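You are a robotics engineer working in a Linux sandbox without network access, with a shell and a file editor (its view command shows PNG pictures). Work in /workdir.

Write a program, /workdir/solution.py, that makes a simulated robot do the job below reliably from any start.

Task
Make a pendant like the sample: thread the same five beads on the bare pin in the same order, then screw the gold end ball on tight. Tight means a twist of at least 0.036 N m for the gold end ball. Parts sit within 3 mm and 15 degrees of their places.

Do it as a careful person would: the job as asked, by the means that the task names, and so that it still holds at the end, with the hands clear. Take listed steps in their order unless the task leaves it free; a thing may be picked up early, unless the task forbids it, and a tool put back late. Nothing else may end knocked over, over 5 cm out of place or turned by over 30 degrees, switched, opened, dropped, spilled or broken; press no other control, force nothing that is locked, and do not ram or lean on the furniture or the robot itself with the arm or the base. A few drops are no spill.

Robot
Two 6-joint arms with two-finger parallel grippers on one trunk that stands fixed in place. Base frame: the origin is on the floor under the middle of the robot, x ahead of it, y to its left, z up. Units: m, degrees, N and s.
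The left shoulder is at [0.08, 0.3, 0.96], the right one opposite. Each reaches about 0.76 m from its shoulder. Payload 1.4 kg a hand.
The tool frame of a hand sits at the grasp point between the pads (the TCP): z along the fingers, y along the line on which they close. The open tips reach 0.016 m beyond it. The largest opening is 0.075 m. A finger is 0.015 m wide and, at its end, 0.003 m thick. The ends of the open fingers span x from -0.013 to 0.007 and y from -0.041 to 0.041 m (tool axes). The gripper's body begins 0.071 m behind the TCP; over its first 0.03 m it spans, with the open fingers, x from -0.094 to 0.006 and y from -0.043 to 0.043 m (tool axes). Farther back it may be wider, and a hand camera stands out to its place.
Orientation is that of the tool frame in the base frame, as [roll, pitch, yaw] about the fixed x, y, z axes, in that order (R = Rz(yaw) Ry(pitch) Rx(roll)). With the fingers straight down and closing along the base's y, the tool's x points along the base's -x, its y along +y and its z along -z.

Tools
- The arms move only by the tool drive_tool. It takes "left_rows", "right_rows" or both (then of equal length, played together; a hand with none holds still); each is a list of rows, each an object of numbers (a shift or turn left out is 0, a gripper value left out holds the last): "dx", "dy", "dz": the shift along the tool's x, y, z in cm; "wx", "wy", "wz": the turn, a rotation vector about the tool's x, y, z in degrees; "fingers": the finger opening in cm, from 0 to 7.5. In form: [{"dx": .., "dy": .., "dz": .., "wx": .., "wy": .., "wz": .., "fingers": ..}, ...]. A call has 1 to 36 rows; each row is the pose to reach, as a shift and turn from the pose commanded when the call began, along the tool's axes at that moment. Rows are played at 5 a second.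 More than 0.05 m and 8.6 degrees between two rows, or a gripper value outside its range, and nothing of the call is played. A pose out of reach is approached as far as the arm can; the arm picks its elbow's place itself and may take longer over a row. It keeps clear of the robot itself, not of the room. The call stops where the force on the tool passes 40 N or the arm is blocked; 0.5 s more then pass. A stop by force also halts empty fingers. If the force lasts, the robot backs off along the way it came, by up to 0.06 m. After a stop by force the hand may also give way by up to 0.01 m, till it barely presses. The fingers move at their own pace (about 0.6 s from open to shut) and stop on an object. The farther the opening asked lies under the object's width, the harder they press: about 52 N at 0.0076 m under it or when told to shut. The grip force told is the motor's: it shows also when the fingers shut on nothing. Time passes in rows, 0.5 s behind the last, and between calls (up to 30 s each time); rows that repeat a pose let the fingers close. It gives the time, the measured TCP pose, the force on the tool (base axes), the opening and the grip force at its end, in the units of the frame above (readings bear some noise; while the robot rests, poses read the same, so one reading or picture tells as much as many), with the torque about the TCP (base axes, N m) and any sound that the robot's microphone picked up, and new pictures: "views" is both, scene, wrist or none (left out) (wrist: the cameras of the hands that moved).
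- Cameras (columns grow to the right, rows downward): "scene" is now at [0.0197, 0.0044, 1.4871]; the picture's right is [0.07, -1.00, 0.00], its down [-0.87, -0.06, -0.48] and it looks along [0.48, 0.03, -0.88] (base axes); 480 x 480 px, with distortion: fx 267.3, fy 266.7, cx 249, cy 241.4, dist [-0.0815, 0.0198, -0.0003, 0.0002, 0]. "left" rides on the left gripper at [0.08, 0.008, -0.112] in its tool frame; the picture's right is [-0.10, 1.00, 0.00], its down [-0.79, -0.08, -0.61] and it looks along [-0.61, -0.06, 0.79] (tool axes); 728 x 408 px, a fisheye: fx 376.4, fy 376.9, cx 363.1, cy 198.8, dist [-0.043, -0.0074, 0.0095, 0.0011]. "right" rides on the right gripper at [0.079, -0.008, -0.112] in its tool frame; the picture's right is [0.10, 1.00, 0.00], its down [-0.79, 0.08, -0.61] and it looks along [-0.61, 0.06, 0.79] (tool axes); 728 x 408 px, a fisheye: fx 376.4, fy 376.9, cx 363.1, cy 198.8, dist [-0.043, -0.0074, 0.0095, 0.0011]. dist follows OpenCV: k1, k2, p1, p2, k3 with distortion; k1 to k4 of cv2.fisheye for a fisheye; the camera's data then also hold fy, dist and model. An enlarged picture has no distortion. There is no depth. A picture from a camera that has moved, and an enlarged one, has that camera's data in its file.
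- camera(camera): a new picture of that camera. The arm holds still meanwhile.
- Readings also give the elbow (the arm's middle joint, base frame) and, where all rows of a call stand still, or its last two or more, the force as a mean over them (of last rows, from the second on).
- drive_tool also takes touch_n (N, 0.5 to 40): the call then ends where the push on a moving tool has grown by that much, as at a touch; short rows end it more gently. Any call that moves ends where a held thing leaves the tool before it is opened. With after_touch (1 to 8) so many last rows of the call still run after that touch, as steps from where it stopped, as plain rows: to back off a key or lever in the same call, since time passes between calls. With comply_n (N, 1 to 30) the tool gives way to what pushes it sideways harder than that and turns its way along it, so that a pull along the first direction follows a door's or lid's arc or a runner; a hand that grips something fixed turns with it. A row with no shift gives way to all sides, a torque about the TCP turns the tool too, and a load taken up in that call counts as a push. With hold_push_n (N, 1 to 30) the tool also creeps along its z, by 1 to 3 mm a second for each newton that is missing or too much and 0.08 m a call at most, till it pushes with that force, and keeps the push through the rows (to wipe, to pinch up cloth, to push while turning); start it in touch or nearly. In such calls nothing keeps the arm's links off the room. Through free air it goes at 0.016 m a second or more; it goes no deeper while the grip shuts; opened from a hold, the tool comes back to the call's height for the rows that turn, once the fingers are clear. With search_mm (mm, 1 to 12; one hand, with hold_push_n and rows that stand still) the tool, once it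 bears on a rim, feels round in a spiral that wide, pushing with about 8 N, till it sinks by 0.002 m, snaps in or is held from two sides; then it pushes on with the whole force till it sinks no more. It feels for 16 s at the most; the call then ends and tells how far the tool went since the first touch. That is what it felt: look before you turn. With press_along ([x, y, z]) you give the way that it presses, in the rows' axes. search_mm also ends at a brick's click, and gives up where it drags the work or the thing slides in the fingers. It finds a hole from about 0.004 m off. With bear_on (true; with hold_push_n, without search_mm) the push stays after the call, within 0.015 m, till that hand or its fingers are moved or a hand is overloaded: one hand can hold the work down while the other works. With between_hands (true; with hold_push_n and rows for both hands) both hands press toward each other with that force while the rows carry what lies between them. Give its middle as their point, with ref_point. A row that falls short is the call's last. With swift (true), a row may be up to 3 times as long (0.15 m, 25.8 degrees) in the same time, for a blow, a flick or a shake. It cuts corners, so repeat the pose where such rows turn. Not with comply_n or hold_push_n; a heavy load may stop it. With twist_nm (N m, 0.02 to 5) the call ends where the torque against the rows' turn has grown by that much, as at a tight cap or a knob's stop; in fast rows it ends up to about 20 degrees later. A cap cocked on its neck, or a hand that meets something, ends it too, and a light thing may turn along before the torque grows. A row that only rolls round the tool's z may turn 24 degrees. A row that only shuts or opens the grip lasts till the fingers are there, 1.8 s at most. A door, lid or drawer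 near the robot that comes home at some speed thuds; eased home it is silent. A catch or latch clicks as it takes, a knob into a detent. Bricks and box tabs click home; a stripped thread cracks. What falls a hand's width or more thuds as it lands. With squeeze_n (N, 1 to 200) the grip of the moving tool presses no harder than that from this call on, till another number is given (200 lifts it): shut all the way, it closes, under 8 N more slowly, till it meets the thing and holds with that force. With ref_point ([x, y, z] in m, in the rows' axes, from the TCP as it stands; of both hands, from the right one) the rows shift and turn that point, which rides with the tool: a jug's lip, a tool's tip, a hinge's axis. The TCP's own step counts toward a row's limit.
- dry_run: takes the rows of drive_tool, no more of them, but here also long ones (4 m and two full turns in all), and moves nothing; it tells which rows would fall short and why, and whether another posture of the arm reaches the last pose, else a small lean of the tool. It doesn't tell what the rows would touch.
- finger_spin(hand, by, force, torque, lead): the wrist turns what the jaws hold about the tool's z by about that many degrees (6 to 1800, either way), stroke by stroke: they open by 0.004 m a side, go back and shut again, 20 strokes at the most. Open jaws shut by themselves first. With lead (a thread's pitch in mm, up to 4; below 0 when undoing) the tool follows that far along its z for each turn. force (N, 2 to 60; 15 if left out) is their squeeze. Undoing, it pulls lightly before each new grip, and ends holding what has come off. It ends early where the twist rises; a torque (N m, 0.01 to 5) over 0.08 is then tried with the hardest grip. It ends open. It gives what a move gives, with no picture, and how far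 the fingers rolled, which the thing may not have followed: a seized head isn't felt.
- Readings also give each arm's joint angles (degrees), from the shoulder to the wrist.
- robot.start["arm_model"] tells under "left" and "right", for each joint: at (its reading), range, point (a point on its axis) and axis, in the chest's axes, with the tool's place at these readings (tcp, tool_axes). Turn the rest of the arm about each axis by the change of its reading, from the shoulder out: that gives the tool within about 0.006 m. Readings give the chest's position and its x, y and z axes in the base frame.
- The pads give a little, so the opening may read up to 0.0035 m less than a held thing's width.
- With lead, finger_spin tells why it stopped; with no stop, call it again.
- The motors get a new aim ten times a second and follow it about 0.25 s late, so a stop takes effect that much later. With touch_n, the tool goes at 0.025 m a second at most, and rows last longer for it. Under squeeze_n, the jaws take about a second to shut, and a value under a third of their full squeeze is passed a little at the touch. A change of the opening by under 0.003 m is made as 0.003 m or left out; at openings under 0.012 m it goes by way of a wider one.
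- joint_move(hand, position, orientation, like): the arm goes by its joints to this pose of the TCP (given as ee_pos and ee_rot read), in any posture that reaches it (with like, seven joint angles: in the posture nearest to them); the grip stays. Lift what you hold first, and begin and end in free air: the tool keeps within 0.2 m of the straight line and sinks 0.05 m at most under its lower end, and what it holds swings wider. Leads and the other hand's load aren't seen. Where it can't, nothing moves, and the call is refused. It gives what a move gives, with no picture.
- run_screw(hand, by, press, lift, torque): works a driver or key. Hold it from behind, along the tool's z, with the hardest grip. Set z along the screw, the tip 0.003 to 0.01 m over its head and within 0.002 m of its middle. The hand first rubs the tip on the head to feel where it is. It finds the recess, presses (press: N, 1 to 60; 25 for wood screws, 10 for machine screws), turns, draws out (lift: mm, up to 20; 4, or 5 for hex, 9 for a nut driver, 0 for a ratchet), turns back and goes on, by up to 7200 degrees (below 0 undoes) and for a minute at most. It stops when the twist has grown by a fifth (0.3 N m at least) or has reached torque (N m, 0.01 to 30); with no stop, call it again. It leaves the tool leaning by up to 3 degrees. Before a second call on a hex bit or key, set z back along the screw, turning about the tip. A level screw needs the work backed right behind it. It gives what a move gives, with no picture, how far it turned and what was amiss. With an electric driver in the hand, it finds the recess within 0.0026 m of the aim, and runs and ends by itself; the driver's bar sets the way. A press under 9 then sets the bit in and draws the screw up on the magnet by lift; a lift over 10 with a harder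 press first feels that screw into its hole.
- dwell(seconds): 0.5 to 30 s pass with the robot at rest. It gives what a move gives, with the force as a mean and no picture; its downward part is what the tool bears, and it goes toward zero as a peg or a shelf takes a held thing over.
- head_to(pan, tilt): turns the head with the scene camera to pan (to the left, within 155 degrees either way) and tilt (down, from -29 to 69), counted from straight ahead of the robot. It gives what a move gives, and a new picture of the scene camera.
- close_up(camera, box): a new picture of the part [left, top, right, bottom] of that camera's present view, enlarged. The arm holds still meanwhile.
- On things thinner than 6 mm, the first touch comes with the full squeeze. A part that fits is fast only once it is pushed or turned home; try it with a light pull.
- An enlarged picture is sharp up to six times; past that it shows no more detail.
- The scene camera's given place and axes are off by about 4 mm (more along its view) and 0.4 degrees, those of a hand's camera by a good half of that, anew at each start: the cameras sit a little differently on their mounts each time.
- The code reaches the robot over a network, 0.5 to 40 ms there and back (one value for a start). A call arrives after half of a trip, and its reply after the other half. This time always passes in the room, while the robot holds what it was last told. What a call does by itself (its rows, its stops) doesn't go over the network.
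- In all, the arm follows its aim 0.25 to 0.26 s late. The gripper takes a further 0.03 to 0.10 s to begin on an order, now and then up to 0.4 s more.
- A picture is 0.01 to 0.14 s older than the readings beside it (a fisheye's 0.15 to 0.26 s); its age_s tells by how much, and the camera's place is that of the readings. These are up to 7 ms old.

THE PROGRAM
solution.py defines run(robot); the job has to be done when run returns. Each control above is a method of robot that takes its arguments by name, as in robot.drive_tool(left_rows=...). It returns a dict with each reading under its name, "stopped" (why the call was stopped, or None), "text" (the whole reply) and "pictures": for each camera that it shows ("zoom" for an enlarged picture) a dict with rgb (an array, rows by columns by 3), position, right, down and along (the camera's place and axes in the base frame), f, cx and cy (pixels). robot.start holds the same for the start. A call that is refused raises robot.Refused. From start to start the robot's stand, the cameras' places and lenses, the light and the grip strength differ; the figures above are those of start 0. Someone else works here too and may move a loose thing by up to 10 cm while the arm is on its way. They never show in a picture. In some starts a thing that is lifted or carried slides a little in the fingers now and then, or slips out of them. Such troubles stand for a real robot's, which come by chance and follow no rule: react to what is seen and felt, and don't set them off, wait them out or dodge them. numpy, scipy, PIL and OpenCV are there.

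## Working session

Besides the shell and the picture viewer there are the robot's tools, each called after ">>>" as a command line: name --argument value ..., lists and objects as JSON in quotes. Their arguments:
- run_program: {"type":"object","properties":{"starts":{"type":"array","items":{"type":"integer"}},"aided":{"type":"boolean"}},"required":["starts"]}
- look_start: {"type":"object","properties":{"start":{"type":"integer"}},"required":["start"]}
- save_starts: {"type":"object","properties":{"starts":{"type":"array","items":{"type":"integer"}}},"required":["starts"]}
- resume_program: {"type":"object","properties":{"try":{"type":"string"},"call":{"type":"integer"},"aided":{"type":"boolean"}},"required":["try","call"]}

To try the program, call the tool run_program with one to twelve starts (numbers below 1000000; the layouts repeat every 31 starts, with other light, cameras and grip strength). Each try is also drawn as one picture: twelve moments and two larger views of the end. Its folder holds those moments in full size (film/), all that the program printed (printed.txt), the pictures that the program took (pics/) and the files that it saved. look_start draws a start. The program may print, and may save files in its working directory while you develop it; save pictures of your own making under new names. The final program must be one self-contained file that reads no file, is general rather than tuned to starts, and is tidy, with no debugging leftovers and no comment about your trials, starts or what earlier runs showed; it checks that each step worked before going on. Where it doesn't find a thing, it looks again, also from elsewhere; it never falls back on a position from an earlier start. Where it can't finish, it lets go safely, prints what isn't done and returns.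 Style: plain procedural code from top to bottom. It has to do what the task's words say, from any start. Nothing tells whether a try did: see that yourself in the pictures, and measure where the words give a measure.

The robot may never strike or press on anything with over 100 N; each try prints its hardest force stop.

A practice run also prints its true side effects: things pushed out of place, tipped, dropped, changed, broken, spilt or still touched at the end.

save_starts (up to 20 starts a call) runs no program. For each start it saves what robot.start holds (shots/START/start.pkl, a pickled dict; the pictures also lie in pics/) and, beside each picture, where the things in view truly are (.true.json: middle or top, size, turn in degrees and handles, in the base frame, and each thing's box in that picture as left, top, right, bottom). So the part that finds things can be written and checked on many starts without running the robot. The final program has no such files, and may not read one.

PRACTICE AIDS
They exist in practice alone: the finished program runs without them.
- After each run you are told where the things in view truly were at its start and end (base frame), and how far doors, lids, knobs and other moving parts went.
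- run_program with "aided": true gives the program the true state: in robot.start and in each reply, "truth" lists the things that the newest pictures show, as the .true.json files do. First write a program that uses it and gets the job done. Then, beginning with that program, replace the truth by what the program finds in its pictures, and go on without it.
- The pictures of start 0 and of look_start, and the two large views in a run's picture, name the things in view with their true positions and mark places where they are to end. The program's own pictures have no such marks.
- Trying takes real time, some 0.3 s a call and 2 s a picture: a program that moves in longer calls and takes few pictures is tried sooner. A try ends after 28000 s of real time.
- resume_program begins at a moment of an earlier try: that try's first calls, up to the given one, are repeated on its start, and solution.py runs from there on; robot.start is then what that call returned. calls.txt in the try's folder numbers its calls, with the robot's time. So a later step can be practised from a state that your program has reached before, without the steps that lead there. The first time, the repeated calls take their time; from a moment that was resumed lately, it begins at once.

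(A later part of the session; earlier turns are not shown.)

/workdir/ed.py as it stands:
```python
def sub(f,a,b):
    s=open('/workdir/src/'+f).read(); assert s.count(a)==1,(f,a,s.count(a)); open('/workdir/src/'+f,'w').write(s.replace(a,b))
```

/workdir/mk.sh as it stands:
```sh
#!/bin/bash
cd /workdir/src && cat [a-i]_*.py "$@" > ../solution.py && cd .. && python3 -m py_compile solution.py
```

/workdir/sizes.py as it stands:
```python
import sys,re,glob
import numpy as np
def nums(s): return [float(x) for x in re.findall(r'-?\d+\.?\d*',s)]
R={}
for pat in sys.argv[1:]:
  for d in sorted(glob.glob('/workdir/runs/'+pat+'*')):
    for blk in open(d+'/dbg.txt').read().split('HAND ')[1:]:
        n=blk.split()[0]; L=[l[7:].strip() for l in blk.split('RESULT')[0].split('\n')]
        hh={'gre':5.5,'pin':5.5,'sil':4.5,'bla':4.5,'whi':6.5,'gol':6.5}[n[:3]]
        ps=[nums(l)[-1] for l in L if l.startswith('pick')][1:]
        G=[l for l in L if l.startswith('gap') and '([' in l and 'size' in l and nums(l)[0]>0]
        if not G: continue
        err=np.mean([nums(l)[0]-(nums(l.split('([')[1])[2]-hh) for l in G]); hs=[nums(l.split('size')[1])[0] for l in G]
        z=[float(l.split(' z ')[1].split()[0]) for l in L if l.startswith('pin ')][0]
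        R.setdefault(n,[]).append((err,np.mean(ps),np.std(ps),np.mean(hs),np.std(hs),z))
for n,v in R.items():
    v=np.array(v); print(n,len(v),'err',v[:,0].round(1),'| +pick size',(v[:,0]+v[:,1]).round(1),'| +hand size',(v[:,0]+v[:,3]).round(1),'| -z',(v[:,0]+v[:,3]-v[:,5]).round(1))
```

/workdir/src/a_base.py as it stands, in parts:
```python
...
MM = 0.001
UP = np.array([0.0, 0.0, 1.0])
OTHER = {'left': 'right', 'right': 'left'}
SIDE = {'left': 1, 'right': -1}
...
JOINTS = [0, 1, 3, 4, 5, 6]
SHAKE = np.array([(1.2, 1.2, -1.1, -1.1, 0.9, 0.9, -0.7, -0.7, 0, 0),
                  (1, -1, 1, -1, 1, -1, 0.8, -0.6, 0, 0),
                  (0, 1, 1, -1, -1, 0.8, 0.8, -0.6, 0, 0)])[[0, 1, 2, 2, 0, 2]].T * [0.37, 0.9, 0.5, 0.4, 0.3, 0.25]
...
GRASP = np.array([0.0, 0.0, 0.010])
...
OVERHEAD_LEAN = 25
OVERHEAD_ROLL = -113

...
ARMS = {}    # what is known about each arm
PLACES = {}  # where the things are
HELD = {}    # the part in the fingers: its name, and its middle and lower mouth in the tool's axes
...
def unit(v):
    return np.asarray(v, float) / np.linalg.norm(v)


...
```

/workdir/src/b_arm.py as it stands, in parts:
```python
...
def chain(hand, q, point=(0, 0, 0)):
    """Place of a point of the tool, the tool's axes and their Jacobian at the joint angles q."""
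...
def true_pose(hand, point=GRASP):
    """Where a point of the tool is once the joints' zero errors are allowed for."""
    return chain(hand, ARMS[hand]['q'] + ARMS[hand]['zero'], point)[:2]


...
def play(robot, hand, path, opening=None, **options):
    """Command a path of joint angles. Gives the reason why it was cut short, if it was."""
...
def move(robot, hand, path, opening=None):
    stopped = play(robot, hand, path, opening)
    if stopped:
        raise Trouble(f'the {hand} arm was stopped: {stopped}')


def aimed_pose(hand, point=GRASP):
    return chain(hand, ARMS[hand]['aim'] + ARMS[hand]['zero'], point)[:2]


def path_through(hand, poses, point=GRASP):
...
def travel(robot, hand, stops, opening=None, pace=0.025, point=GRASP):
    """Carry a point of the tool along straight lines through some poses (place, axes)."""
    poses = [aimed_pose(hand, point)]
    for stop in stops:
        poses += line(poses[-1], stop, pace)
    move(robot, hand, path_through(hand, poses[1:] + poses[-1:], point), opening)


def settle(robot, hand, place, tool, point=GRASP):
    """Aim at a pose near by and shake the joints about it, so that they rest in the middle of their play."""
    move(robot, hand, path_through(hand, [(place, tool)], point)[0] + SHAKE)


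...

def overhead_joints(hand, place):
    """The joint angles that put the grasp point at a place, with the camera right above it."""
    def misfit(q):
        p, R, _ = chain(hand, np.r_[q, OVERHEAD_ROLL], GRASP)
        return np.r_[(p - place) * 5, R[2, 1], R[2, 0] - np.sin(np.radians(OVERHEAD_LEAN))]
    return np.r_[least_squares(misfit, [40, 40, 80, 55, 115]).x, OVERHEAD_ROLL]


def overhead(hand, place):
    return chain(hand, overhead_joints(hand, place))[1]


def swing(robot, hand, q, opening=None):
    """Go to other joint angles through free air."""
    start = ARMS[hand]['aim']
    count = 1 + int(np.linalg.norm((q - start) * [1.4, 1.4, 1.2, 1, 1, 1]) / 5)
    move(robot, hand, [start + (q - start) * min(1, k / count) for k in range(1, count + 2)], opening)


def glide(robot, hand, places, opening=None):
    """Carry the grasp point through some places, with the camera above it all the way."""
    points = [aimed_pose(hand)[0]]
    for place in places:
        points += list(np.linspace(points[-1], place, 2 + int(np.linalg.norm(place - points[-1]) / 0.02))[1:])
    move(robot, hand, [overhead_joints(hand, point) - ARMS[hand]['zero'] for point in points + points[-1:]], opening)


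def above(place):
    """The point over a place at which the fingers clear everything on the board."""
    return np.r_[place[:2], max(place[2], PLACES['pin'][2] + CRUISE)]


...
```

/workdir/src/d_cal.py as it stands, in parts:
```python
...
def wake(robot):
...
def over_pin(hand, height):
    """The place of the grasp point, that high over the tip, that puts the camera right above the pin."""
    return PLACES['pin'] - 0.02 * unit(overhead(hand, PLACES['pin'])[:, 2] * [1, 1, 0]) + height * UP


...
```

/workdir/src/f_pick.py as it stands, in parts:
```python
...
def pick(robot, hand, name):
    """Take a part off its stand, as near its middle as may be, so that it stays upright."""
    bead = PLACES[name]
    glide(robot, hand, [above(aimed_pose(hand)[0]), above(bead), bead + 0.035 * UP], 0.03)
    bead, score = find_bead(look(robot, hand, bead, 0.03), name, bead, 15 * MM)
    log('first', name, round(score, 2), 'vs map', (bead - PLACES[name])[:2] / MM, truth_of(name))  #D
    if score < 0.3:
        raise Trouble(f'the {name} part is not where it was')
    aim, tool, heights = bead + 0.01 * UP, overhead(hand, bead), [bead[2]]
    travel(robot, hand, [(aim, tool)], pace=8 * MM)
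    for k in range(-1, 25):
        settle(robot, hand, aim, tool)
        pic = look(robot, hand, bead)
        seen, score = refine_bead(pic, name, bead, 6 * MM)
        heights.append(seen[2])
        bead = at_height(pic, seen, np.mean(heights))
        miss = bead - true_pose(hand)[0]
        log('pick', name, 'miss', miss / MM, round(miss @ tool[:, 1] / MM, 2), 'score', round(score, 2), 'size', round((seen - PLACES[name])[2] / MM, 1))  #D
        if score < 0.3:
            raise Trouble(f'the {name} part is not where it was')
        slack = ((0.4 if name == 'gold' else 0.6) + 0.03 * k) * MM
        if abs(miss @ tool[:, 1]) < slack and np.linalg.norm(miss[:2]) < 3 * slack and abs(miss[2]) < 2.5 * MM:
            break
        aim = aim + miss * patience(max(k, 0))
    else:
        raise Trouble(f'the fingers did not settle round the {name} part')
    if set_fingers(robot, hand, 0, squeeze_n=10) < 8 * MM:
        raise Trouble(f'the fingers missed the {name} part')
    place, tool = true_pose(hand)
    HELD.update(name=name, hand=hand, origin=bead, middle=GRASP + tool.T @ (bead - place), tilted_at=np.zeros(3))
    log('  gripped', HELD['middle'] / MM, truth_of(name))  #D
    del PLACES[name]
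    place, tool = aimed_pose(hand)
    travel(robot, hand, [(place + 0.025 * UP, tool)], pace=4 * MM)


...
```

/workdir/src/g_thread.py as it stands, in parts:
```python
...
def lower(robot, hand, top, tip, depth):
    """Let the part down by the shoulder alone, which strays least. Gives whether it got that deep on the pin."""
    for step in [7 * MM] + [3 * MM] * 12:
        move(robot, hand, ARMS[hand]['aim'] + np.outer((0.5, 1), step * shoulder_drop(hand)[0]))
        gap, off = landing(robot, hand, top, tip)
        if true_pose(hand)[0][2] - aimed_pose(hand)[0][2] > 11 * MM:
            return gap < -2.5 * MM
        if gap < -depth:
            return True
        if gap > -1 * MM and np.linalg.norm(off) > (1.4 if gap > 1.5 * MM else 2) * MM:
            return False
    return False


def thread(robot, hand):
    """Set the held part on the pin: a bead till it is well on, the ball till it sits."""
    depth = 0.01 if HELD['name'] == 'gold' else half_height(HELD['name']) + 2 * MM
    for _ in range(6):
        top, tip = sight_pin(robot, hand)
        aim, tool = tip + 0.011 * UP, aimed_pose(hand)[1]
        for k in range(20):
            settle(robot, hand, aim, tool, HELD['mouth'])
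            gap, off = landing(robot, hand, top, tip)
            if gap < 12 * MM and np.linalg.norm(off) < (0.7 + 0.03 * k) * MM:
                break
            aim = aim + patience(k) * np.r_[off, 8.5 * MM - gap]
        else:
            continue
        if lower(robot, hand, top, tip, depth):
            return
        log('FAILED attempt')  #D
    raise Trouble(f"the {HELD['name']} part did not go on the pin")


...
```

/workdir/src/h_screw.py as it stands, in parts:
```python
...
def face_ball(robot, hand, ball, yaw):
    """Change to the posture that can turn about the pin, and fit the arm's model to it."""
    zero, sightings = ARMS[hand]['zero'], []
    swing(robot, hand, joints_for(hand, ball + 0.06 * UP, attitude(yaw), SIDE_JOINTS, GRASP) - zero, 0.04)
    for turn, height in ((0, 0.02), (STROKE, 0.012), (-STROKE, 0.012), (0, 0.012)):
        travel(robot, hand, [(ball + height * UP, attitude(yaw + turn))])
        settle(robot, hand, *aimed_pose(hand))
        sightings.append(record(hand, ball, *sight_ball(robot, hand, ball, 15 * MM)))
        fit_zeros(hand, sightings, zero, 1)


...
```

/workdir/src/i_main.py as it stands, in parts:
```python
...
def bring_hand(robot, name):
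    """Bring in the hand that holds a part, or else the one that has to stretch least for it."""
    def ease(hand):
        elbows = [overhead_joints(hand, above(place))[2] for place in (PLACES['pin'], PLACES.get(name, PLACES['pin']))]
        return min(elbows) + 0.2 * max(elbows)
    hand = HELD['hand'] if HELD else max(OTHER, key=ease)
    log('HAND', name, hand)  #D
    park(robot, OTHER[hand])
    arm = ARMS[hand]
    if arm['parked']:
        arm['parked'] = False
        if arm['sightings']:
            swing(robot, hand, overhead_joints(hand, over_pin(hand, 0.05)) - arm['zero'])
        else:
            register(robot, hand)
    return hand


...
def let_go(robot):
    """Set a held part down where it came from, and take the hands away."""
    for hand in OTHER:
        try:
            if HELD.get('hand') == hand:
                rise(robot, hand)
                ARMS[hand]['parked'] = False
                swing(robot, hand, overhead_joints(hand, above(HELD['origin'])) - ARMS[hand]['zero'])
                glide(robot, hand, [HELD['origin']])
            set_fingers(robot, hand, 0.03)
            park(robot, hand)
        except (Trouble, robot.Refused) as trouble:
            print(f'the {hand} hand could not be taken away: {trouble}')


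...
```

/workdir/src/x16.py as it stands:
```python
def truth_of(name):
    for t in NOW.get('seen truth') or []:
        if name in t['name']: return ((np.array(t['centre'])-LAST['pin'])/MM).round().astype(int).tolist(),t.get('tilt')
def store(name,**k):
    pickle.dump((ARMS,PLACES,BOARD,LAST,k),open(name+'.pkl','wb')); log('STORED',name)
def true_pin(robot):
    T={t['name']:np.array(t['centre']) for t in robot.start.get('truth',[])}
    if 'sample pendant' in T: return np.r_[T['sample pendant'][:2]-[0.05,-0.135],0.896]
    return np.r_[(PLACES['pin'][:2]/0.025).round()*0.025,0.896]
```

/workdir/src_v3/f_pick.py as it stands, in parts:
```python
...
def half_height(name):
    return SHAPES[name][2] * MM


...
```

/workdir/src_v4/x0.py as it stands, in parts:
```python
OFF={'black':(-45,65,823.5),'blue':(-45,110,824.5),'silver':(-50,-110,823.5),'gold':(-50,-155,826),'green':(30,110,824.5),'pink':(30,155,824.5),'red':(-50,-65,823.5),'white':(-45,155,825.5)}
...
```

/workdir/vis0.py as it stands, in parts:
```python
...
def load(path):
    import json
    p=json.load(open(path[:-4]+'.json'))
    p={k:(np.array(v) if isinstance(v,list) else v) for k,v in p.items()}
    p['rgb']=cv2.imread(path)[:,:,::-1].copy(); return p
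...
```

View /workdir/runs/036_start7/film.png

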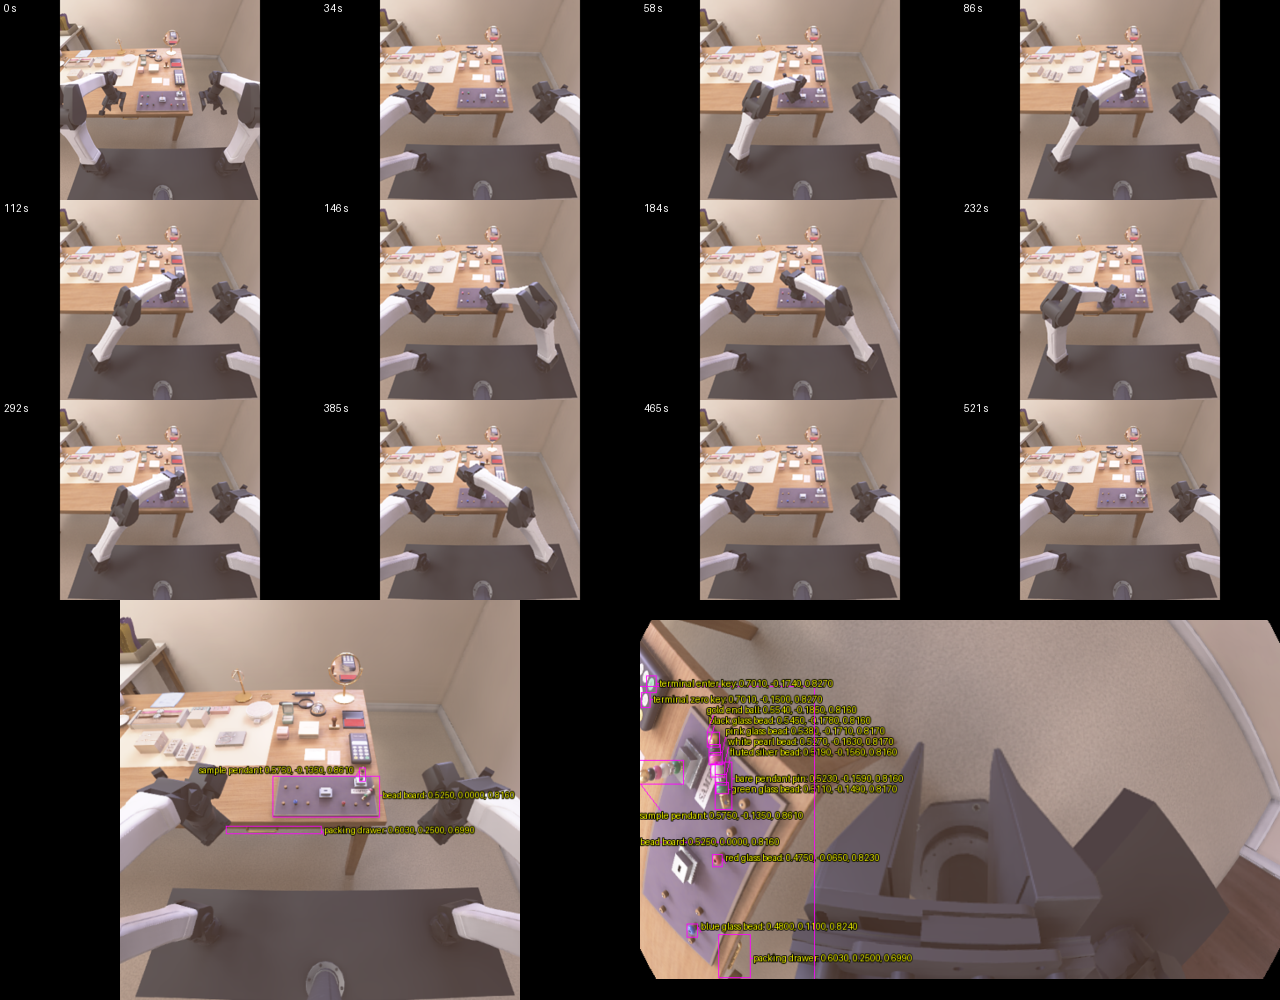

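```bash
cd /workdir && python3 sizes.py 035 036; python3 summ.py 035; python3 summ.py 036; grep -c FAILED runs/03[3-6]*/dbg.txt
```

```text
green 7 err [ 0.9  2.1  0.4  0.4 -0.9 -2.2 -1.5] | +pick size [-2.2 -1.1 -0.  -1.6 -2.9 -0.5 -4.1] | +hand size [-3.2 -3.2 -0.9 -1.6 -1.3 -3.1 -1.7] | -z [-2.6 -2.6 -1.5  0.8 -0.7 -3.7  0.1]
silver 6 err [ 0.6 -2.1 -3.1 -1.9 -0.3  0.8] | +pick size [-1.7 -0.6 -2.4 -1.5 -1.6 -2.7] | +hand size [-1.7 -0.9 -3.3 -1.8 -1.   0. ] | -z [-0.5 -0.9 -3.8 -2.4 -1.   3. ]
white 6 err [ 0.1  1.7 -1.9  0.4  1.   1.7] | +pick size [-0.7 -0.6 -4.2 -1.3  2.9 -0.9] | +hand size [-2.4 -1.6 -4.1  0.4 -1.1 -0.1] | -z [-2.4 -1.  -4.1  1.   0.6  1.7]
pink 5 err [ 0.3  1.4 -1.5 -0.4 -0. ] | +pick size [-2.2 -0.5 -4.2 -2.  -2. ] | +hand size [-2.6 -2.3 -3.7 -0.4 -1.4] | -z [-1.4 -2.9 -3.7 -0.4 -0.8]
black 5 err [ 0.6  0.4 -2.4 -0.1 -1.2] | +pick size [-2.6 -3.1 -3.9 -2.1 -3.3] | +hand size [-3.4 -2.8 -5.  -1.2 -1.2] | -z [-1.6 -2.2 -5.5 -0.1 -0. ]
gold 5 err [ 0.5 -3.6 -3.7  0.5  2. ] | +pick size [-2.5 -1.8 -0.6 -1.5 -1.9] | +hand size [-2.5 -1.6 -3.2  0.2  0.5] | -z [-1.3 -1.  -3.7  1.4  3.4]
035_start3
  green right   picks  5 size -2.3 grip [-0.13 -0.3  10.19] t0       tilt 0.6/1    pin z-0.6 0.59  looks  9 fails 0 end  -8.1 gaperr  0.8 holder>=0.72 ([0, 1, -55], 0)
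  silver right  picks  4 size -3.0 grip [0.65 0.83 9.69] t0          tilt 0.55/1   pin z-1.2 0.65  looks 13 fails 0 end  -9.1 gaperr  0.6 holder>=0.73 ([0, -1, -45], 0)
  white right   picks  3 size -0.7 grip [-0.45 -0.35 10.36] t0       tilt 0.63/1   pin z0.0 0.61   looks  8 fails 0 end  -9.7 gaperr -0.2 holder>=0.72 ([0, 0, -33], 2)
  pink right    picks  4 size -3.1 grip [-0.48  2.1  10.55] t0       tilt 0.58/1   pin z-1.2 0.61  looks 11 fails 0 end  -8.3 gaperr  0.4 holder>=0.72 ([0, 0, -22], 0)
  black right   picks  3 size -2.1 grip [ 0.5  -0.64  8.4 ] t0       tilt 0.56/1   pin z-1.8 0.6   looks 10 fails 0 end  -9.5 gaperr  0.4 holder>=0.73 ([0, 0, -12], 0)
  gold right    picks  4 size -3.0 grip [-0.86  0.31 10.61] t0       tilt          pin z-1.2 0.65  looks 10 fails 0 end  -4.8 gaperr  0.4 holder>=0.70 ([0, 0, 2], 0)
035_start6
  green right   picks  3 size -3.1 grip [-0.4   0.53 10.78] t0       tilt 0.6/1    pin z0.0 0.62   looks 13 fails 1 end  -7.7 gaperr  2.0 holder>=0.72 ([1, 0, -55], 0)
  silver right  picks  5 size  1.4 grip [-0.67  1.13 10.17] t0       tilt 0.59/2   pin z0.0 0.68   looks  8 fails 0 end  -7.3 gaperr -2.4 holder>=0.74 ([0, 1, -44], 1)
  white right   picks  4 size -2.3 grip [-1.24  1.   11.49] t0       tilt 0.56/5   pin z-0.6 0.67  looks  9 fails 0 end  -9.4 gaperr  1.4 holder>=0.72 ([0, 0, -34], 0)
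  pink left     picks  5 size -2.1 grip [-0.17  0.28  9.82] t0       tilt 0.6/2    pin z1.1 0.67   looks 16 fails 1 end  -8.3 gaperr  1.4 holder>=0.65 ([0, 0, -22], 0)
  black right   picks  3 size -3.0 grip [-0.46 -0.95  9.05] t0       tilt 0.58/1   pin z-0.6 0.64  looks 13 fails 1 end  -6.7 gaperr  0.3 holder>=0.72 ([0, 0, -12], 0)
  gold right    picks  4 size  1.5 grip [-1.1  -0.4   9.42] t0       tilt          pin z-0.6 0.6   looks 12 fails 0 end  -9.3 gaperr -3.9 holder>=0.70 ([0, 0, 2], 0)
035_start7
  green left    picks 14 size -2.4 grip [-0.85 -0.53 10.97] t0       tilt 0.62/1   pin z0.6 0.72   looks 12 fails 0 end -15.2 gaperr  0.5 holder>=0.68 ([0, 1, -55], 0)
036_start1
  green left    picks  7 size -1.8 grip [ 0.8  -0.01  9.95] t0       tilt 0.68/1   pin z-2.4 0.78  looks 11 fails 0 end -11.9 gaperr  0.4 holder>=0.72 ([0, 0, -55], 0) 0.66 [ 1.49 -1.56]
  silver left   picks  2 size  0.7 grip [-0.    0.06  9.77] t0       tilt 0.72/2   pin z0.5 0.75   looks  9 fails 0 end  -7.6 gaperr -3.0 holder>=0.66 ([0, 0, -45], 0) 0.58 [ 0.96 -1.53]
  white left    picks  5 size -2.6 grip [-1.5   0.71 11.08] t0       tilt 0.55/1   pin z0.5 0.69   looks 14 fails 1 end -11.1 gaperr -1.9 holder>=0.68 ([0, -1, -34], 0) 0.73 [ 1.8  -2.27]
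  pink left     picks  3 size -2.6 grip [ 0.25 -0.42 10.37] t0       tilt 0.68/2   pin z-0.0 0.74  looks  9 fails 0 end  -9.8 gaperr -1.4 holder>=0.62 ([0, 0, -22], 0) 0.73 [ 1.86 -2.37]
  black left    picks  3 size -1.3 grip [-0.2  -0.19 10.56] t0       tilt 0.68/1   pin z0.5 0.69   looks 16 fails 1 end  -9.1 gaperr -2.4 holder>=0.67 ([0, 0, -12], 0) 0.68 [ 1.2  -2.34]
  gold left     picks  3 size  3.3 grip [ 0.49 -0.4  10.03] t0       tilt          pin z0.5 0.72   looks 10 fails 0 end  -7.5 gaperr -3.3 holder>=0.66 ([0, 0, 2], 0) 0.72 [ 0.88 -2.97]
036_start2
  green left    picks  7 size -1.3 grip [0.16 0.57 9.21] t0          tilt 0.65/2   pin z-0.6 0.67  looks  8 fails 0 end  -7.9 gaperr -1.0 holder>=0.72 ([0, 0, -55], 0) 0.67 [-0.34  0.27]
  silver left   picks  3 size  0.2 grip [-2.02 -0.83 12.32] t0       tilt 0.62/2   pin z0.6 0.66   looks 15 fails 0 end  -9.5 gaperr -2.0 holder>=0.68 ([0, 0, -45], 0) 0.55 [-0.63  0.24]
  white left    picks  7 size -1.5 grip [-0.72 -0.85 10.71] t0       tilt 0.62/2   pin z-0.6 0.66  looks 13 fails 0 end -11.6 gaperr  0.3 holder>=0.69 ([0, 0, -34], 0) 0.75 [-0.9  1. ]
  pink left     picks  7 size -1.5 grip [0.99 0.24 9.82] t0          tilt 0.65/2   pin z-0.0 0.63  looks  8 fails 0 end -11.1 gaperr -0.6 holder>=0.71 ([0, -1, -22], 0) 0.75 [-0.54  0.24]
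  black left    picks  2 size -2.0 grip [-1.27 -0.02 10.25] t0       tilt 0.56/2   pin z-1.2 0.62  looks  8 fails 0 end  -8.0 gaperr -0.3 holder>=0.68 ([0, 1, -12], 0) 0.68 [-1.02  1.34]
  gold right    picks  5 size -1.7 grip [-0.35  0.22 10.61] t0       tilt          pin z-1.2 0.6   looks 17 fails 0 end  -5.1 gaperr  0.3 holder>=0.71 ([0, 0, 2], 0) 0.75 [-2.27 -0.34]
036_start4
  green right   picks  4 size  1.8 grip [ 0.77  0.5  12.32] t0       tilt 0.59/7   pin z0.6 0.6    looks 14 fails 0 end  -9.1 gaperr -2.1 holder>=0.73 ([0, 0, -55], 0) 0.67 [ 0.89 -1.56]
  silver right  picks  4 size -1.1 grip [ 0.11 -0.85 10.4 ] t0       tilt 0.62/2   pin z-0.0 0.69  looks 14 fails 1 end  -7.2 gaperr -0.3 holder>=0.70 ([0, 0, -45], 0) 0.61 [ 1.79 -1.05]
  white right   picks  3 size  1.9 grip [1.8  0.43 8.84] t0          tilt 0.64/2   pin z-1.7 0.67  looks  8 fails 0 end  -9.0 gaperr  1.1 holder>=0.73 ([0, 0, -34], 0) 0.65 [ 1.69 -1.74]
036_start7
  green left    picks  3 size -1.6 grip [1.53 0.21 8.  ] t0          tilt 0.64/1   pin z0.5 0.69   looks 17 fails 1 end  -8.9 gaperr -1.6 holder>=0.70 ([1, 0, -55], 0) 0.68 [ 1.55 -3.72]
  silver right  picks  5 size -3.1 grip [0.04 0.55 9.29] t0          tilt 0.61/1   pin z-3.0 0.69  looks 12 fails 0 end  -8.9 gaperr  0.8 holder>=0.70 ([0, 0, -45], 0) 0.67 [ 1.52 -0.26]
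  white left    picks  4 size -2.7 grip [-0.37  0.48  9.58] t0       tilt 0.67/1   pin z-1.8 0.63  looks 12 fails 0 end  -9.0 gaperr  1.8 holder>=0.67 ([0, -1, -34], 0) 0.77 [ 1.18 -4.2 ]
  pink left     picks  2 size -2.0 grip [1.73 0.24 8.99] t0          tilt 0.66/1   pin z-0.6 0.68  looks 10 fails 0 end  -9.8 gaperr -0.1 holder>=0.67 ([0, 0, -22], 0) 0.73 [ 0.8  -3.97]
  black left    picks  5 size -1.6 grip [-0.4  -0.01 10.81] t0       tilt 0.62/7   pin z-1.2 0.64  looks 12 fails 0 end  -8.6 gaperr -1.3 holder>=0.65 ([0, 0, -12], 0) 0.72 [ 1.5  -3.96]
runs/033_start5/dbg.txt:0
runs/033_start6/dbg.txt:3
runs/034_start3/dbg.txt:0
runs/034_start6/dbg.txt:1
runs/035_start3/dbg.txt:0
runs/035_start6/dbg.txt:3
runs/035_start7/dbg.txt:0
runs/036_start1/dbg.txt:2
runs/036_start2/dbg.txt:0
runs/036_start4/dbg.txt:1
runs/036_start7/dbg.txt:2
```

```bash
cd /workdir && ./mk.sh x16.py && diff runs/036_start7/solution.py solution.py; diff runs/035_start6/solution.py runs/036_start7/solution.py | cut -c1-220 | head -120
```

```text
46c46
<           'red': (7.0, 5.4, 4.5), 'white': (8.47, 8.3, 6.5), 'gold': (7.05, 7.05, 6.5),
---
>           'red': (7.0, 5.4, 4.5), 'white': (8.47, 8.3, 6.5), 'gold': (7.0, 7.0, 6.5),
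55d54
< PIN_THREAD = 6.5
57a57,58
> BALL_SEAT = 2 * MM
> CRUISE = 32 * MM
229,230c230,243
< def rise(robot, hand, opening=None):
<     """Lift the hand clear of everything on the board."""
---
> def glide(robot, hand, places, opening=None):
>     """Carry the grasp point through some places, with the camera above it all the way."""
>     points = [aimed_pose(hand)[0]]
>     for place in places:
>         points += list(np.linspace(points[-1], place, 2 + int(np.linalg.norm(place - points[-1]) / 0.02))[1:])
>     move(robot, hand, [overhead_joints(hand, point) - ARMS[hand]['zero'] for point in points + points[-1:]], opening)
> 
> 
> def above(place):
>     """The point over a place at which the fingers clear everything on the board."""
>     return np.r_[place[:2], max(place[2], PLACES['pin'][2] + CRUISE)]
> 
> 
> def rise(robot, hand):
232c245
<     travel(robot, hand, [(np.r_[place[:2], max(place[2], PLACES['pin'][2] + 0.032)], tool)], opening, 8 * MM)
---
>     travel(robot, hand, [(above(place), tool)], pace=8 * MM)
237c250,254
<     swing(robot, hand, overhead_joints(hand, np.array([0.33, 0.36 * SIDE[hand], NOW['chest position'][2] + 0.01])))
---
>     if not ARMS[hand]['parked']:
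>         if 'pin' in PLACES:
>             rise(robot, hand)
>         swing(robot, hand, overhead_joints(hand, ARMS[hand]['chest'] + [0.33, 0.36 * SIDE[hand], 0.01]))
>         ARMS[hand]['parked'] = True
412c429
<     """A bead's middle near a point, at that point's height, and the score."""
---
>     """A bead's middle near a point, as far away as its size tells, and the score."""
414,416c431
<     seen, score = match(pic, seen, bead_outlines(name, pic, seen), 0.4 * MM, 0.05 * MM, spread(0.015, 7), tag=name)
<     LAST['size'] = (seen[2] - point[2]) / MM  #D
<     return at_height(pic, seen, point[2]), score
---
>     return match(pic, seen, bead_outlines(name, pic, seen), 0.4 * MM, 0.05 * MM, spread(0.015, 7), tag=name)
425a441
>     """A bead's middle, at the height of the point near which it is sought, and the score."""
427c443,444
<     return seen, score * min(1, 2 * likeness(facing(pic, seen, 5 * MM, 0.5 * MM), TONES[name], 0.5 * MM)[10, 10])
---
>     alike = likeness(facing(pic, seen, 5 * MM, 0.5 * MM), TONES[name], 0.5 * MM)[10, 10]
>     return at_height(pic, seen, point[2]), score * min(1, 2 * alike)
469c486,487
<                       'zero': np.zeros(6), 'camera': camera, 'eye': tool.T @ (camera['position'] - origin),
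---
>                       'zero': np.zeros(6), 'sightings': [], 'parked': False,
>                       'camera': camera, 'eye': tool.T @ (camera['position'] - origin),
504c522
< def fit_zeros(hand, sightings):
---
> def fit_zeros(hand, sightings, expected=0, leeway=5):
512c530
<         return np.r_[np.ravel(rows) / MM, zero / 5]
---
>         return np.r_[np.ravel(rows) / MM, (zero - expected) / leeway]
552,554c570,571
<     """The pose of the grasp point, that high over the tip, that puts the camera right above the pin."""
<     tool = overhead(hand, PLACES['pin'] + 0.01 * UP)
<     return PLACES['pin'] - 0.02 * unit(tool[:, 2] * [1, 1, 0]) + height * UP, tool
---
>     """The place of the grasp point, that high over the tip, that puts the camera right above the pin."""
>     return PLACES['pin'] - 0.02 * unit(overhead(hand, PLACES['pin'])[:, 2] * [1, 1, 0]) + height * UP
560d576
<     arm['sightings'] = []
562c578
<         swing(robot, hand, overhead_joints(hand, over_pin(hand, 0.05)[0] + shift) - arm['zero'], 0.075)
---
>         swing(robot, hand, overhead_joints(hand, over_pin(hand, 0.05) + shift) - arm['zero'], 0.075)
564c580
<         if len(arm['sightings']) < 5:
---
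>         if len(arm['sightings']) < 4:
566c582
<         travel(robot, hand, [over_pin(hand, 0.03)], 0.028)
---
>         glide(robot, hand, [over_pin(hand, CRUISE)], 0.03)
570,572c586,587
<         if score > 0.3:
<             arm['sightings'].append(record(hand, top, pic, seen, ranged=True))
<             fit_zeros(hand, arm['sightings'])
---
>         if score > 0.4:
>             fit_zeros(hand, arm['sightings'] + [record(hand, top, pic, seen, ranged=True)])
573a589
>     arm.update(sightings=[], zero=np.zeros(6))
616,617c632,633
< def map_things(tiles):
<     """Find the two holders and the loose parts. The holder with a gold ball over it bears the sample."""
---
> def map_things(tiles, loose):
>     """Find the two holders and the loose parts. At first, the holder with a gold ball over it bears the sample."""
629,630c645,650
<     (_, PLACES['pin']), (_, PLACES['sample']) = sorted(holders, key=lambda holder: holder[0])
<     for name in SHAPES:
---
>     (_, pin), (_, sample) = sorted(holders, key=lambda holder: holder[0])
>     if (sample - pin) @ BOARD.setdefault('toward sample', sample - pin) < 0:
>         pin, sample = sample, pin
>     PLACES.clear()
>     PLACES.update(pin=pin, sample=sample)
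>     for name in loose:
660,662c680,681
<     def unlike(name, level):
<         place = tip + (level - PIN_LENGTH + half_height(name)) * UP
<         return min(3, unlikeness(band_tone(pic, name, place), BOARD['tones'][name]))
---
```

```bash
cd /workdir && cp -r src src_v5 && cat > /tmp/e1.py <<'EOF'
import sys; sys.path.insert(0,'/workdir')
from ed import sub
sub('b_arm.py','''def settle(robot, hand, place, tool, point=GRASP):
    """Aim at a pose near by and shake the joints about it, so that they rest in the middle of their play."""
    move(robot, hand, path_through(hand, [(place, tool)], point)[0] + SHAKE)
''','''def settle(robot, hand, q):
    """Aim at joint angles near by and shake the joints about them, so that they rest in the middle of their play."""
    move(robot, hand, q + SHAKE)
''')
sub('b_arm.py','''def overhead_joints(hand, place):
    """The joint angles that put the grasp point at a place, with the camera right above it."""
    def misfit(q):
        p, R, _ = chain(hand, np.r_[q, OVERHEAD_ROLL], GRASP)
        return np.r_[(p - place) * 5, R[2, 1], R[2, 0] - np.sin(np.radians(OVERHEAD_LEAN))]
    return np.r_[least_squares(misfit, [40, 40, 80, 55, 115]).x, OVERHEAD_ROLL]


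def overhead(hand, place):
    return chain(hand, overhead_joints(hand, place))[1]
''','''def overhead(hand, place, point=GRASP):
    """The joint angles to ask for that put a point of the tool at a place, with the camera right above it."""
    def misfit(q):
        p, R, _ = chain(hand, np.r_[q, OVERHEAD_ROLL] + ARMS[hand]['zero'], point)
        return np.r_[(p - place) * 5, R[2, 1], R[2, 0] - np.sin(np.radians(OVERHEAD_LEAN))]
    return np.r_[least_squares(misfit, [40, 40, 80, 55, 115]).x, OVERHEAD_ROLL]
''')
print(open('/workdir/src/b_arm.py').read()[-1900:])
EOF
python3 /tmp/e1.py; cat t_swing.py | head -40; python3 - <<'EOF'
import pickle
s=pickle.load(open('/workdir/shots/4/start.pkl','rb'))
for h in ('left','right'): print(h, s['arm_model'][h]['range'], s['arm_model'][h]['at'])
EOF
grep zeros runs/036_start*/dbg.txt | cut -c1-110 | awk 'NR%4==0' | head -30
```

```text
[hand]['chest'] - ARMS[hand]['model']['point'][0]
    return np.degrees(np.arctan2(reach[1], reach[0]))


def overhead(hand, place, point=GRASP):
    """The joint angles to ask for that put a point of the tool at a place, with the camera right above it."""
    def misfit(q):
        p, R, _ = chain(hand, np.r_[q, OVERHEAD_ROLL] + ARMS[hand]['zero'], point)
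        return np.r_[(p - place) * 5, R[2, 1], R[2, 0] - np.sin(np.radians(OVERHEAD_LEAN))]
    return np.r_[least_squares(misfit, [40, 40, 80, 55, 115]).x, OVERHEAD_ROLL]


def swing(robot, hand, q, opening=None):
    """Go to other joint angles through free air."""
    start = ARMS[hand]['aim']
    count = 1 + int(np.linalg.norm((q - start) * [1.4, 1.4, 1.2, 1, 1, 1]) / 5)
    move(robot, hand, [start + (q - start) * min(1, k / count) for k in range(1, count + 2)], opening)


def glide(robot, hand, places, opening=None):
    """Carry the grasp point through some places, with the camera above it all the way."""
    points = [aimed_pose(hand)[0]]
    for place in places:
        points += list(np.linspace(points[-1], place, 2 + int(np.linalg.norm(place - points[-1]) / 0.02))[1:])
    move(robot, hand, [overhead_joints(hand, point) - ARMS[hand]['zero'] for point in points + points[-1:]], opening)


def above(place):
    """The point over a place at which the fingers clear everything on the board."""
    return np.r_[place[:2], max(place[2], PLACES['pin'][2] + CRUISE)]


def rise(robot, hand):
    place, tool = aimed_pose(hand)
    travel(robot, hand, [(above(place), tool)], pace=8 * MM)


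def park(robot, hand):
    """Take the hand out to its side, where it hides nothing from the head."""
    if not ARMS[hand]['parked']:
        if 'pin' in PLACES:
            rise(robot, hand)
        swing(robot, hand, overhead_joints(hand, ARMS[hand]['chest'] + [0.33, 0.36 * SIDE[hand], 0.01]))
        ARMS[hand]['parked'] = True

exec(open('/workdir/off.py').read())
class R: pass
r=R(); r.start=pickle.load(open('/workdir/shots/0/start.pkl','rb')); wake(r)
for xy in ((425,0),(475,50),(425,50),(425,-150),(475,-100),(425,-50),(375,-50),(525,0),(475,0)):
    PLACES['pin']=pin=np.r_[xy,896]*MM
    for hand in OTHER:
        try:
            q0=overhead_joints(hand,pin+0.032*UP); yaw=heading(hand,pin)
            q1=joints_for(hand,pin+0.06*UP,attitude(yaw),SIDE_JOINTS,GRASP)
            P=np.array([chain(hand,q0+(q1-q0)*s,GRASP)[0]-pin for s in np.linspace(0,1,11)])/MM
            Q=np.array([joints_for(hand,pin,attitude(yaw+t),q1,GRASP) for t in (-40,0,40)])
            print(xy,hand,'minz',P[:,2].min().round(),'maxxy',np.linalg.norm(P[:,:2],axis=1).max().round(),Q.min(0).round(),Q.max(0).round())
        except Trouble as e: print(xy,hand,e)
print(np.array(ARMS['left']['model']['range'])[JOINTS].tolist())
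exec(open('/workdir/src/x0.py').read())
for xy in ((425,0),(475,50),(425,50),(425,-150),(475,-100),(425,-50),(375,-50),(525,0),(475,0)):
    pin=np.r_[xy,896]*MM; out=[]
    for n in ('green','silver','white','pink','black','gold'):
        b=np.r_[xy,0]*MM+np.array(OFF[n])*MM
        e={h:min(overhead_joints(h,P)[2] for P in (b,pin+0.04*UP)) for h in OTHER}; h=max(e,key=e.get); out.append(f'{h[0]}{e[h]:.0f}')
    print(xy,out)
left [[-148.0, 173.0], [-88.0, 118.0], [0.0, 0.0], [2.0, 175.0], [-88.0, 88.0], [2.0, 178.0], [-118.0, 118.0]] [0.25, 26.7, 0.0, 93.24, 59.98, 90.49, -0.22]
right [[-148.0, 173.0], [-88.0, 118.0], [0.0, 0.0], [2.0, 175.0], [-88.0, 88.0], [2.0, 178.0], [-118.0, 118.0]] [-0.24, 26.79, 0.0, 93.31, 60.03, 89.72, -0.27]
runs/036_start1/dbg.txt: 370.5 zeros left [-1.51 -1.15  2.1  -1.91 -0.3   1.99] [0.]
runs/036_start2/dbg.txt:  38.8 zeros left [-1.02 -0.89  0.47  2.09  0.55  1.06] [0.3 0.3 0.5 0.2 0.6]
runs/036_start2/dbg.txt: 328.7 zeros right [ 0.26  0.53 -0.22  1.71  2.58  0.42] [0.1 0.2 0.2]
runs/036_start2/dbg.txt: 416.2 zeros right [ 0.35  1.05 -1.51  2.28  2.41  0.11] [0.]
runs/036_start4/dbg.txt:  38.3 zeros right [-1.51  1.62 -3.38  1.75 -2.12 -3.07] [0.6 0.3 0.9 0.9 1.1 2. ]
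runs/036_start7/dbg.txt:  40.9 zeros left [ 1.49 -0.68  1.71 -1.05  2.1  -0.54] [0.5 0.3 0.4 0.2 0.8 1.4]
runs/036_start7/dbg.txt: 134.3 zeros right [ 1.75 -0.26  1.79 -2.3   0.16 -2.43] [0.9 0.6 0.8 0.5 1.2 1.4]
```

```bash
cd /workdir && cat > /tmp/e2.py <<'EOF'
import sys; sys.path.insert(0,'/workdir')
from ed import sub
sub('b_arm.py','''def glide(robot, hand, places, opening=None):
    """Carry the grasp point through some places, with the camera above it all the way."""
    points = [aimed_pose(hand)[0]]
    for place in places:
        points += list(np.linspace(points[-1], place, 2 + int(np.linalg.norm(place - points[-1]) / 0.02))[1:])
    move(robot, hand, [overhead_joints(hand, point) - ARMS[hand]['zero'] for point in points + points[-1:]], opening)
''','''def glide(robot, hand, places, opening=None, pace=0.02):
    """Carry the grasp point through some places, with the camera above it all the way."""
    points = [aimed_pose(hand)[0]]
    for place in places:
        points += list(np.linspace(points[-1], place, 2 + int(np.linalg.norm(place - points[-1]) / pace))[1:])
    move(robot, hand, [overhead(hand, point) for point in points[1:] + points[-1:]], opening)
''')
sub('b_arm.py','''    place, tool = aimed_pose(hand)
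    travel(robot, hand, [(above(place), tool)], pace=8 * MM)
''','''    place, tool = aimed_pose(hand)
    if abs(ARMS[hand]['aim'][5] - OVERHEAD_ROLL) < 10:
        glide(robot, hand, [above(place)], pace=6 * MM)
    else:
        travel(robot, hand, [(above(place), tool)], pace=6 * MM)
''')
sub('b_arm.py',"swing(robot, hand, overhead_joints(hand, ARMS[hand]['chest'] + [0.33, 0.36 * SIDE[hand], 0.01]))","swing(robot, hand, overhead(hand, ARMS[hand]['chest'] + [0.33, 0.36 * SIDE[hand], 0.01]))")
sub('d_cal.py',"    return PLACES['pin'] - 0.02 * unit(overhead(hand, PLACES['pin'])[:, 2] * [1, 1, 0]) + height * UP",
"    tool = chain(hand, overhead(hand, PLACES['pin']) + ARMS[hand]['zero'])[1]\n    return PLACES['pin'] - 0.02 * unit(tool[:, 2] * [1, 1, 0]) + height * UP")
sub('d_cal.py',"overhead_joints(hand, over_pin(hand, 0.05) + shift) - arm['zero'], 0.075)","overhead(hand, over_pin(hand, 0.05) + shift), 0.075)")
sub('f_pick.py','''    aim, tool, heights = bead + 0.01 * UP, overhead(hand, bead), [bead[2]]
    travel(robot, hand, [(aim, tool)], pace=8 * MM)
    for k in range(-1, 25):
        settle(robot, hand, aim, tool)
''','''    aim, heights = bead + 0.01 * UP, [bead[2]]
    glide(robot, hand, [aim], pace=8 * MM)
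    for k in range(-1, 25):
        settle(robot, hand, overhead(hand, aim))
''')
sub('f_pick.py',"        miss = bead - true_pose(hand)[0]\n","        place, tool = true_pose(hand)\n        miss = bead - place\n")
sub('f_pick.py','''    place, tool = aimed_pose(hand)
    travel(robot, hand, [(place + 0.025 * UP, tool)], pace=4 * MM)
''','''    glide(robot, hand, [aimed_pose(hand)[0] + 0.02 * UP], pace=4 * MM)
''')
sub('g_thread.py','''        aim, tool = tip + 0.011 * UP, aimed_pose(hand)[1]
        for k in range(20):
            settle(robot, hand, aim, tool, HELD['mouth'])
''','''        aim = tip + 0.011 * UP
        for k in range(20):
            settle(robot, hand, overhead(hand, aim, HELD['mouth']))
''')
sub('g_thread.py','''            return gap < -2.5 * MM
        if gap < -depth:
            return True
        if gap > -1 * MM and np.linalg.norm(off) > (1.4 if gap > 1.5 * MM else 2) * MM:
''','''            return gap < (0.5 if np.linalg.norm(off) < 1.8 * MM else -2) * MM
        if gap < -depth:
            return True
        if gap > 0 and np.linalg.norm(off) > (1.4 if gap > 2 * MM else 2) * MM:
''')
sub('g_thread.py',"depth = 0.01 if HELD['name'] == 'gold' else half_height(HELD['name']) + 2 * MM","depth = 0.012 if HELD['name'] == 'gold' else half_height(HELD['name']) + 3.5 * MM")
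sub('h_screw.py',"        settle(robot, hand, *aimed_pose(hand))\n","        settle(robot, hand, ARMS[hand]['aim'])\n")
sub('h_screw.py',"        settle(robot, hand, aim, tool)\n","        settle(robot, hand, path_through(hand, [(aim, tool)])[0])\n")
sub('i_main.py',"[overhead_joints(hand, above(place))[2] for","[overhead(hand, above(place))[2] for")
sub('i_main.py',"overhead_joints(hand, over_pin(hand, 0.05)) - arm['zero'])","overhead(hand, over_pin(hand, 0.05)))")
sub('i_main.py',"overhead_joints(hand, above(HELD['origin'])) - ARMS[hand]['zero'])","overhead(hand, above(HELD['origin'])))")
sub('a_base.py',"OVERHEAD_ROLL = -113","OVERHEAD_ROLL = -115")
EOF
python3 /tmp/e2.py; grep -n overhead_joints src/[a-i]_*; cat > t_reach.py <<'EOF'
exec(open('/workdir/off.py').read())
class R: pass
r=R(); r.start=pickle.load(open('/workdir/shots/0/start.pkl','rb')); wake(r)
exec(open('/workdir/src/x0.py').read())
for xy in ((425,0),(475,50),(425,50),(425,-150),(475,-100),(425,-50),(375,-50),(525,0),(475,0)):
    PLACES['pin']=pin=np.r_[xy,896]*MM; out=[]
    for n in ('green','silver','white','pink','black','gold'):
        b=np.r_[xy,0]*MM+np.array(OFF[n])*MM
        e={h:[overhead(h,P)[2] for P in (b,above(b),pin+0.01*UP,above(pin))] for h in OTHER}
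        h=max(e,key=lambda h:min(e[h][1],e[h][3])+.2*max(e[h][1],e[h][3])); out.append(h[0]+'/'.join(f'{x:.0f}' for x in e[h]))
    print(xy,out)
EOF
python3 t_reach.py
```

```text
(425, 0) ['l106/95/87/83', 'r127/114/87/83', 'l131/119/87/83', 'l112/100/87/83', 'l119/107/87/83', 'r132/120/87/83']
(475, 50) ['l97/86/82/79', 'l81/67/82/79', 'l123/111/82/79', 'l101/89/82/79', 'l114/102/82/79', 'r114/102/56/51']
(425, 50) ['l112/101/97/94', 'l93/81/97/94', 'l135/123/97/94', 'l116/104/97/94', 'l126/114/97/94', 'r126/114/74/70']
(425, -150) ['r95/83/111/108', 'r140/126/111/108', 'r105/94/111/108', 'r86/73/111/108', 'r122/110/111/108', 'r140/127/111/108']
(475, -100) ['r67/51/91/88', 'r125/112/91/88', 'r80/67/91/88', 'r52/22/91/88', 'r101/89/91/88', 'r127/115/91/88']
(425, -50) ['l99/87/74/70', 'r133/120/97/94', 'l125/113/74/70', 'l106/94/74/70', 'r103/91/97/94', 'r137/124/97/94']
(375, -50) ['l112/100/87/84', 'r144/130/109/105', 'l136/123/87/84', 'l119/107/87/84', 'r114/102/109/105', 'r148/134/109/105']
(525, 0) ['l73/58/49/43', 'r101/89/49/43', 'l105/93/49/43', 'l79/66/49/43', 'l92/80/49/43', 'r106/94/49/43']
(475, 0) ['l91/79/71/67', 'r115/103/71/67', 'l118/107/71/67', 'l97/85/71/67', 'l107/95/71/67', 'r120/108/71/67']
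```

```bash
cd /workdir && python3 - <<'EOF'
from ed import sub
sub('b_arm.py',"    return np.r_[least_squares(misfit, [40, 40, 80, 55, 115]).x, OVERHEAD_ROLL]",
"    low, high = np.array(ARMS[hand]['model']['range'])[JOINTS[:5]].T\n    return np.r_[least_squares(misfit, [40, 40, 80, 55, 115], bounds=(low + 12, high - 2)).x, OVERHEAD_ROLL]")
EOF
python3 t_reach.py | sed -n 5p; ./mk.sh x16.py; python3 - <<'EOF'
import pickle,numpy as np
np.set_printoptions(precision=3,suppress=True)
for k in range(0,31,3):
    s=pickle.load(open(f'/workdir/shots/{k}/start.pkl','rb')); print(k,np.array(s['chest position']),np.array(s['chest axes'])[0])
EOF
```

```text
(475, -100) ['r67/51/91/88', 'r125/112/91/88', 'r80/67/91/88', 'r52/22/91/88', 'r101/89/91/88', 'r127/115/91/88']
0 [0.   0.   0.96] [1. 0. 0.]
3 [ 0.   -0.    0.96] [1. 0. 0.]
6 [-0.    0.    0.96] [1. 0. 0.]
9 [-0.    0.    0.96] [1. 0. 0.]
12 [-0.    0.    0.96] [1. 0. 0.]
15 [0.   0.   0.96] [1. 0. 0.]
18 [-0.   -0.    0.96] [1. 0. 0.]
21 [ 0.   -0.    0.96] [1. 0. 0.]
24 [-0.   -0.    0.96] [1. 0. 0.]
27 [-0.    0.    0.96] [1. 0. 0.]
30 [-0.    0.    0.96] [1. 0. 0.]
```

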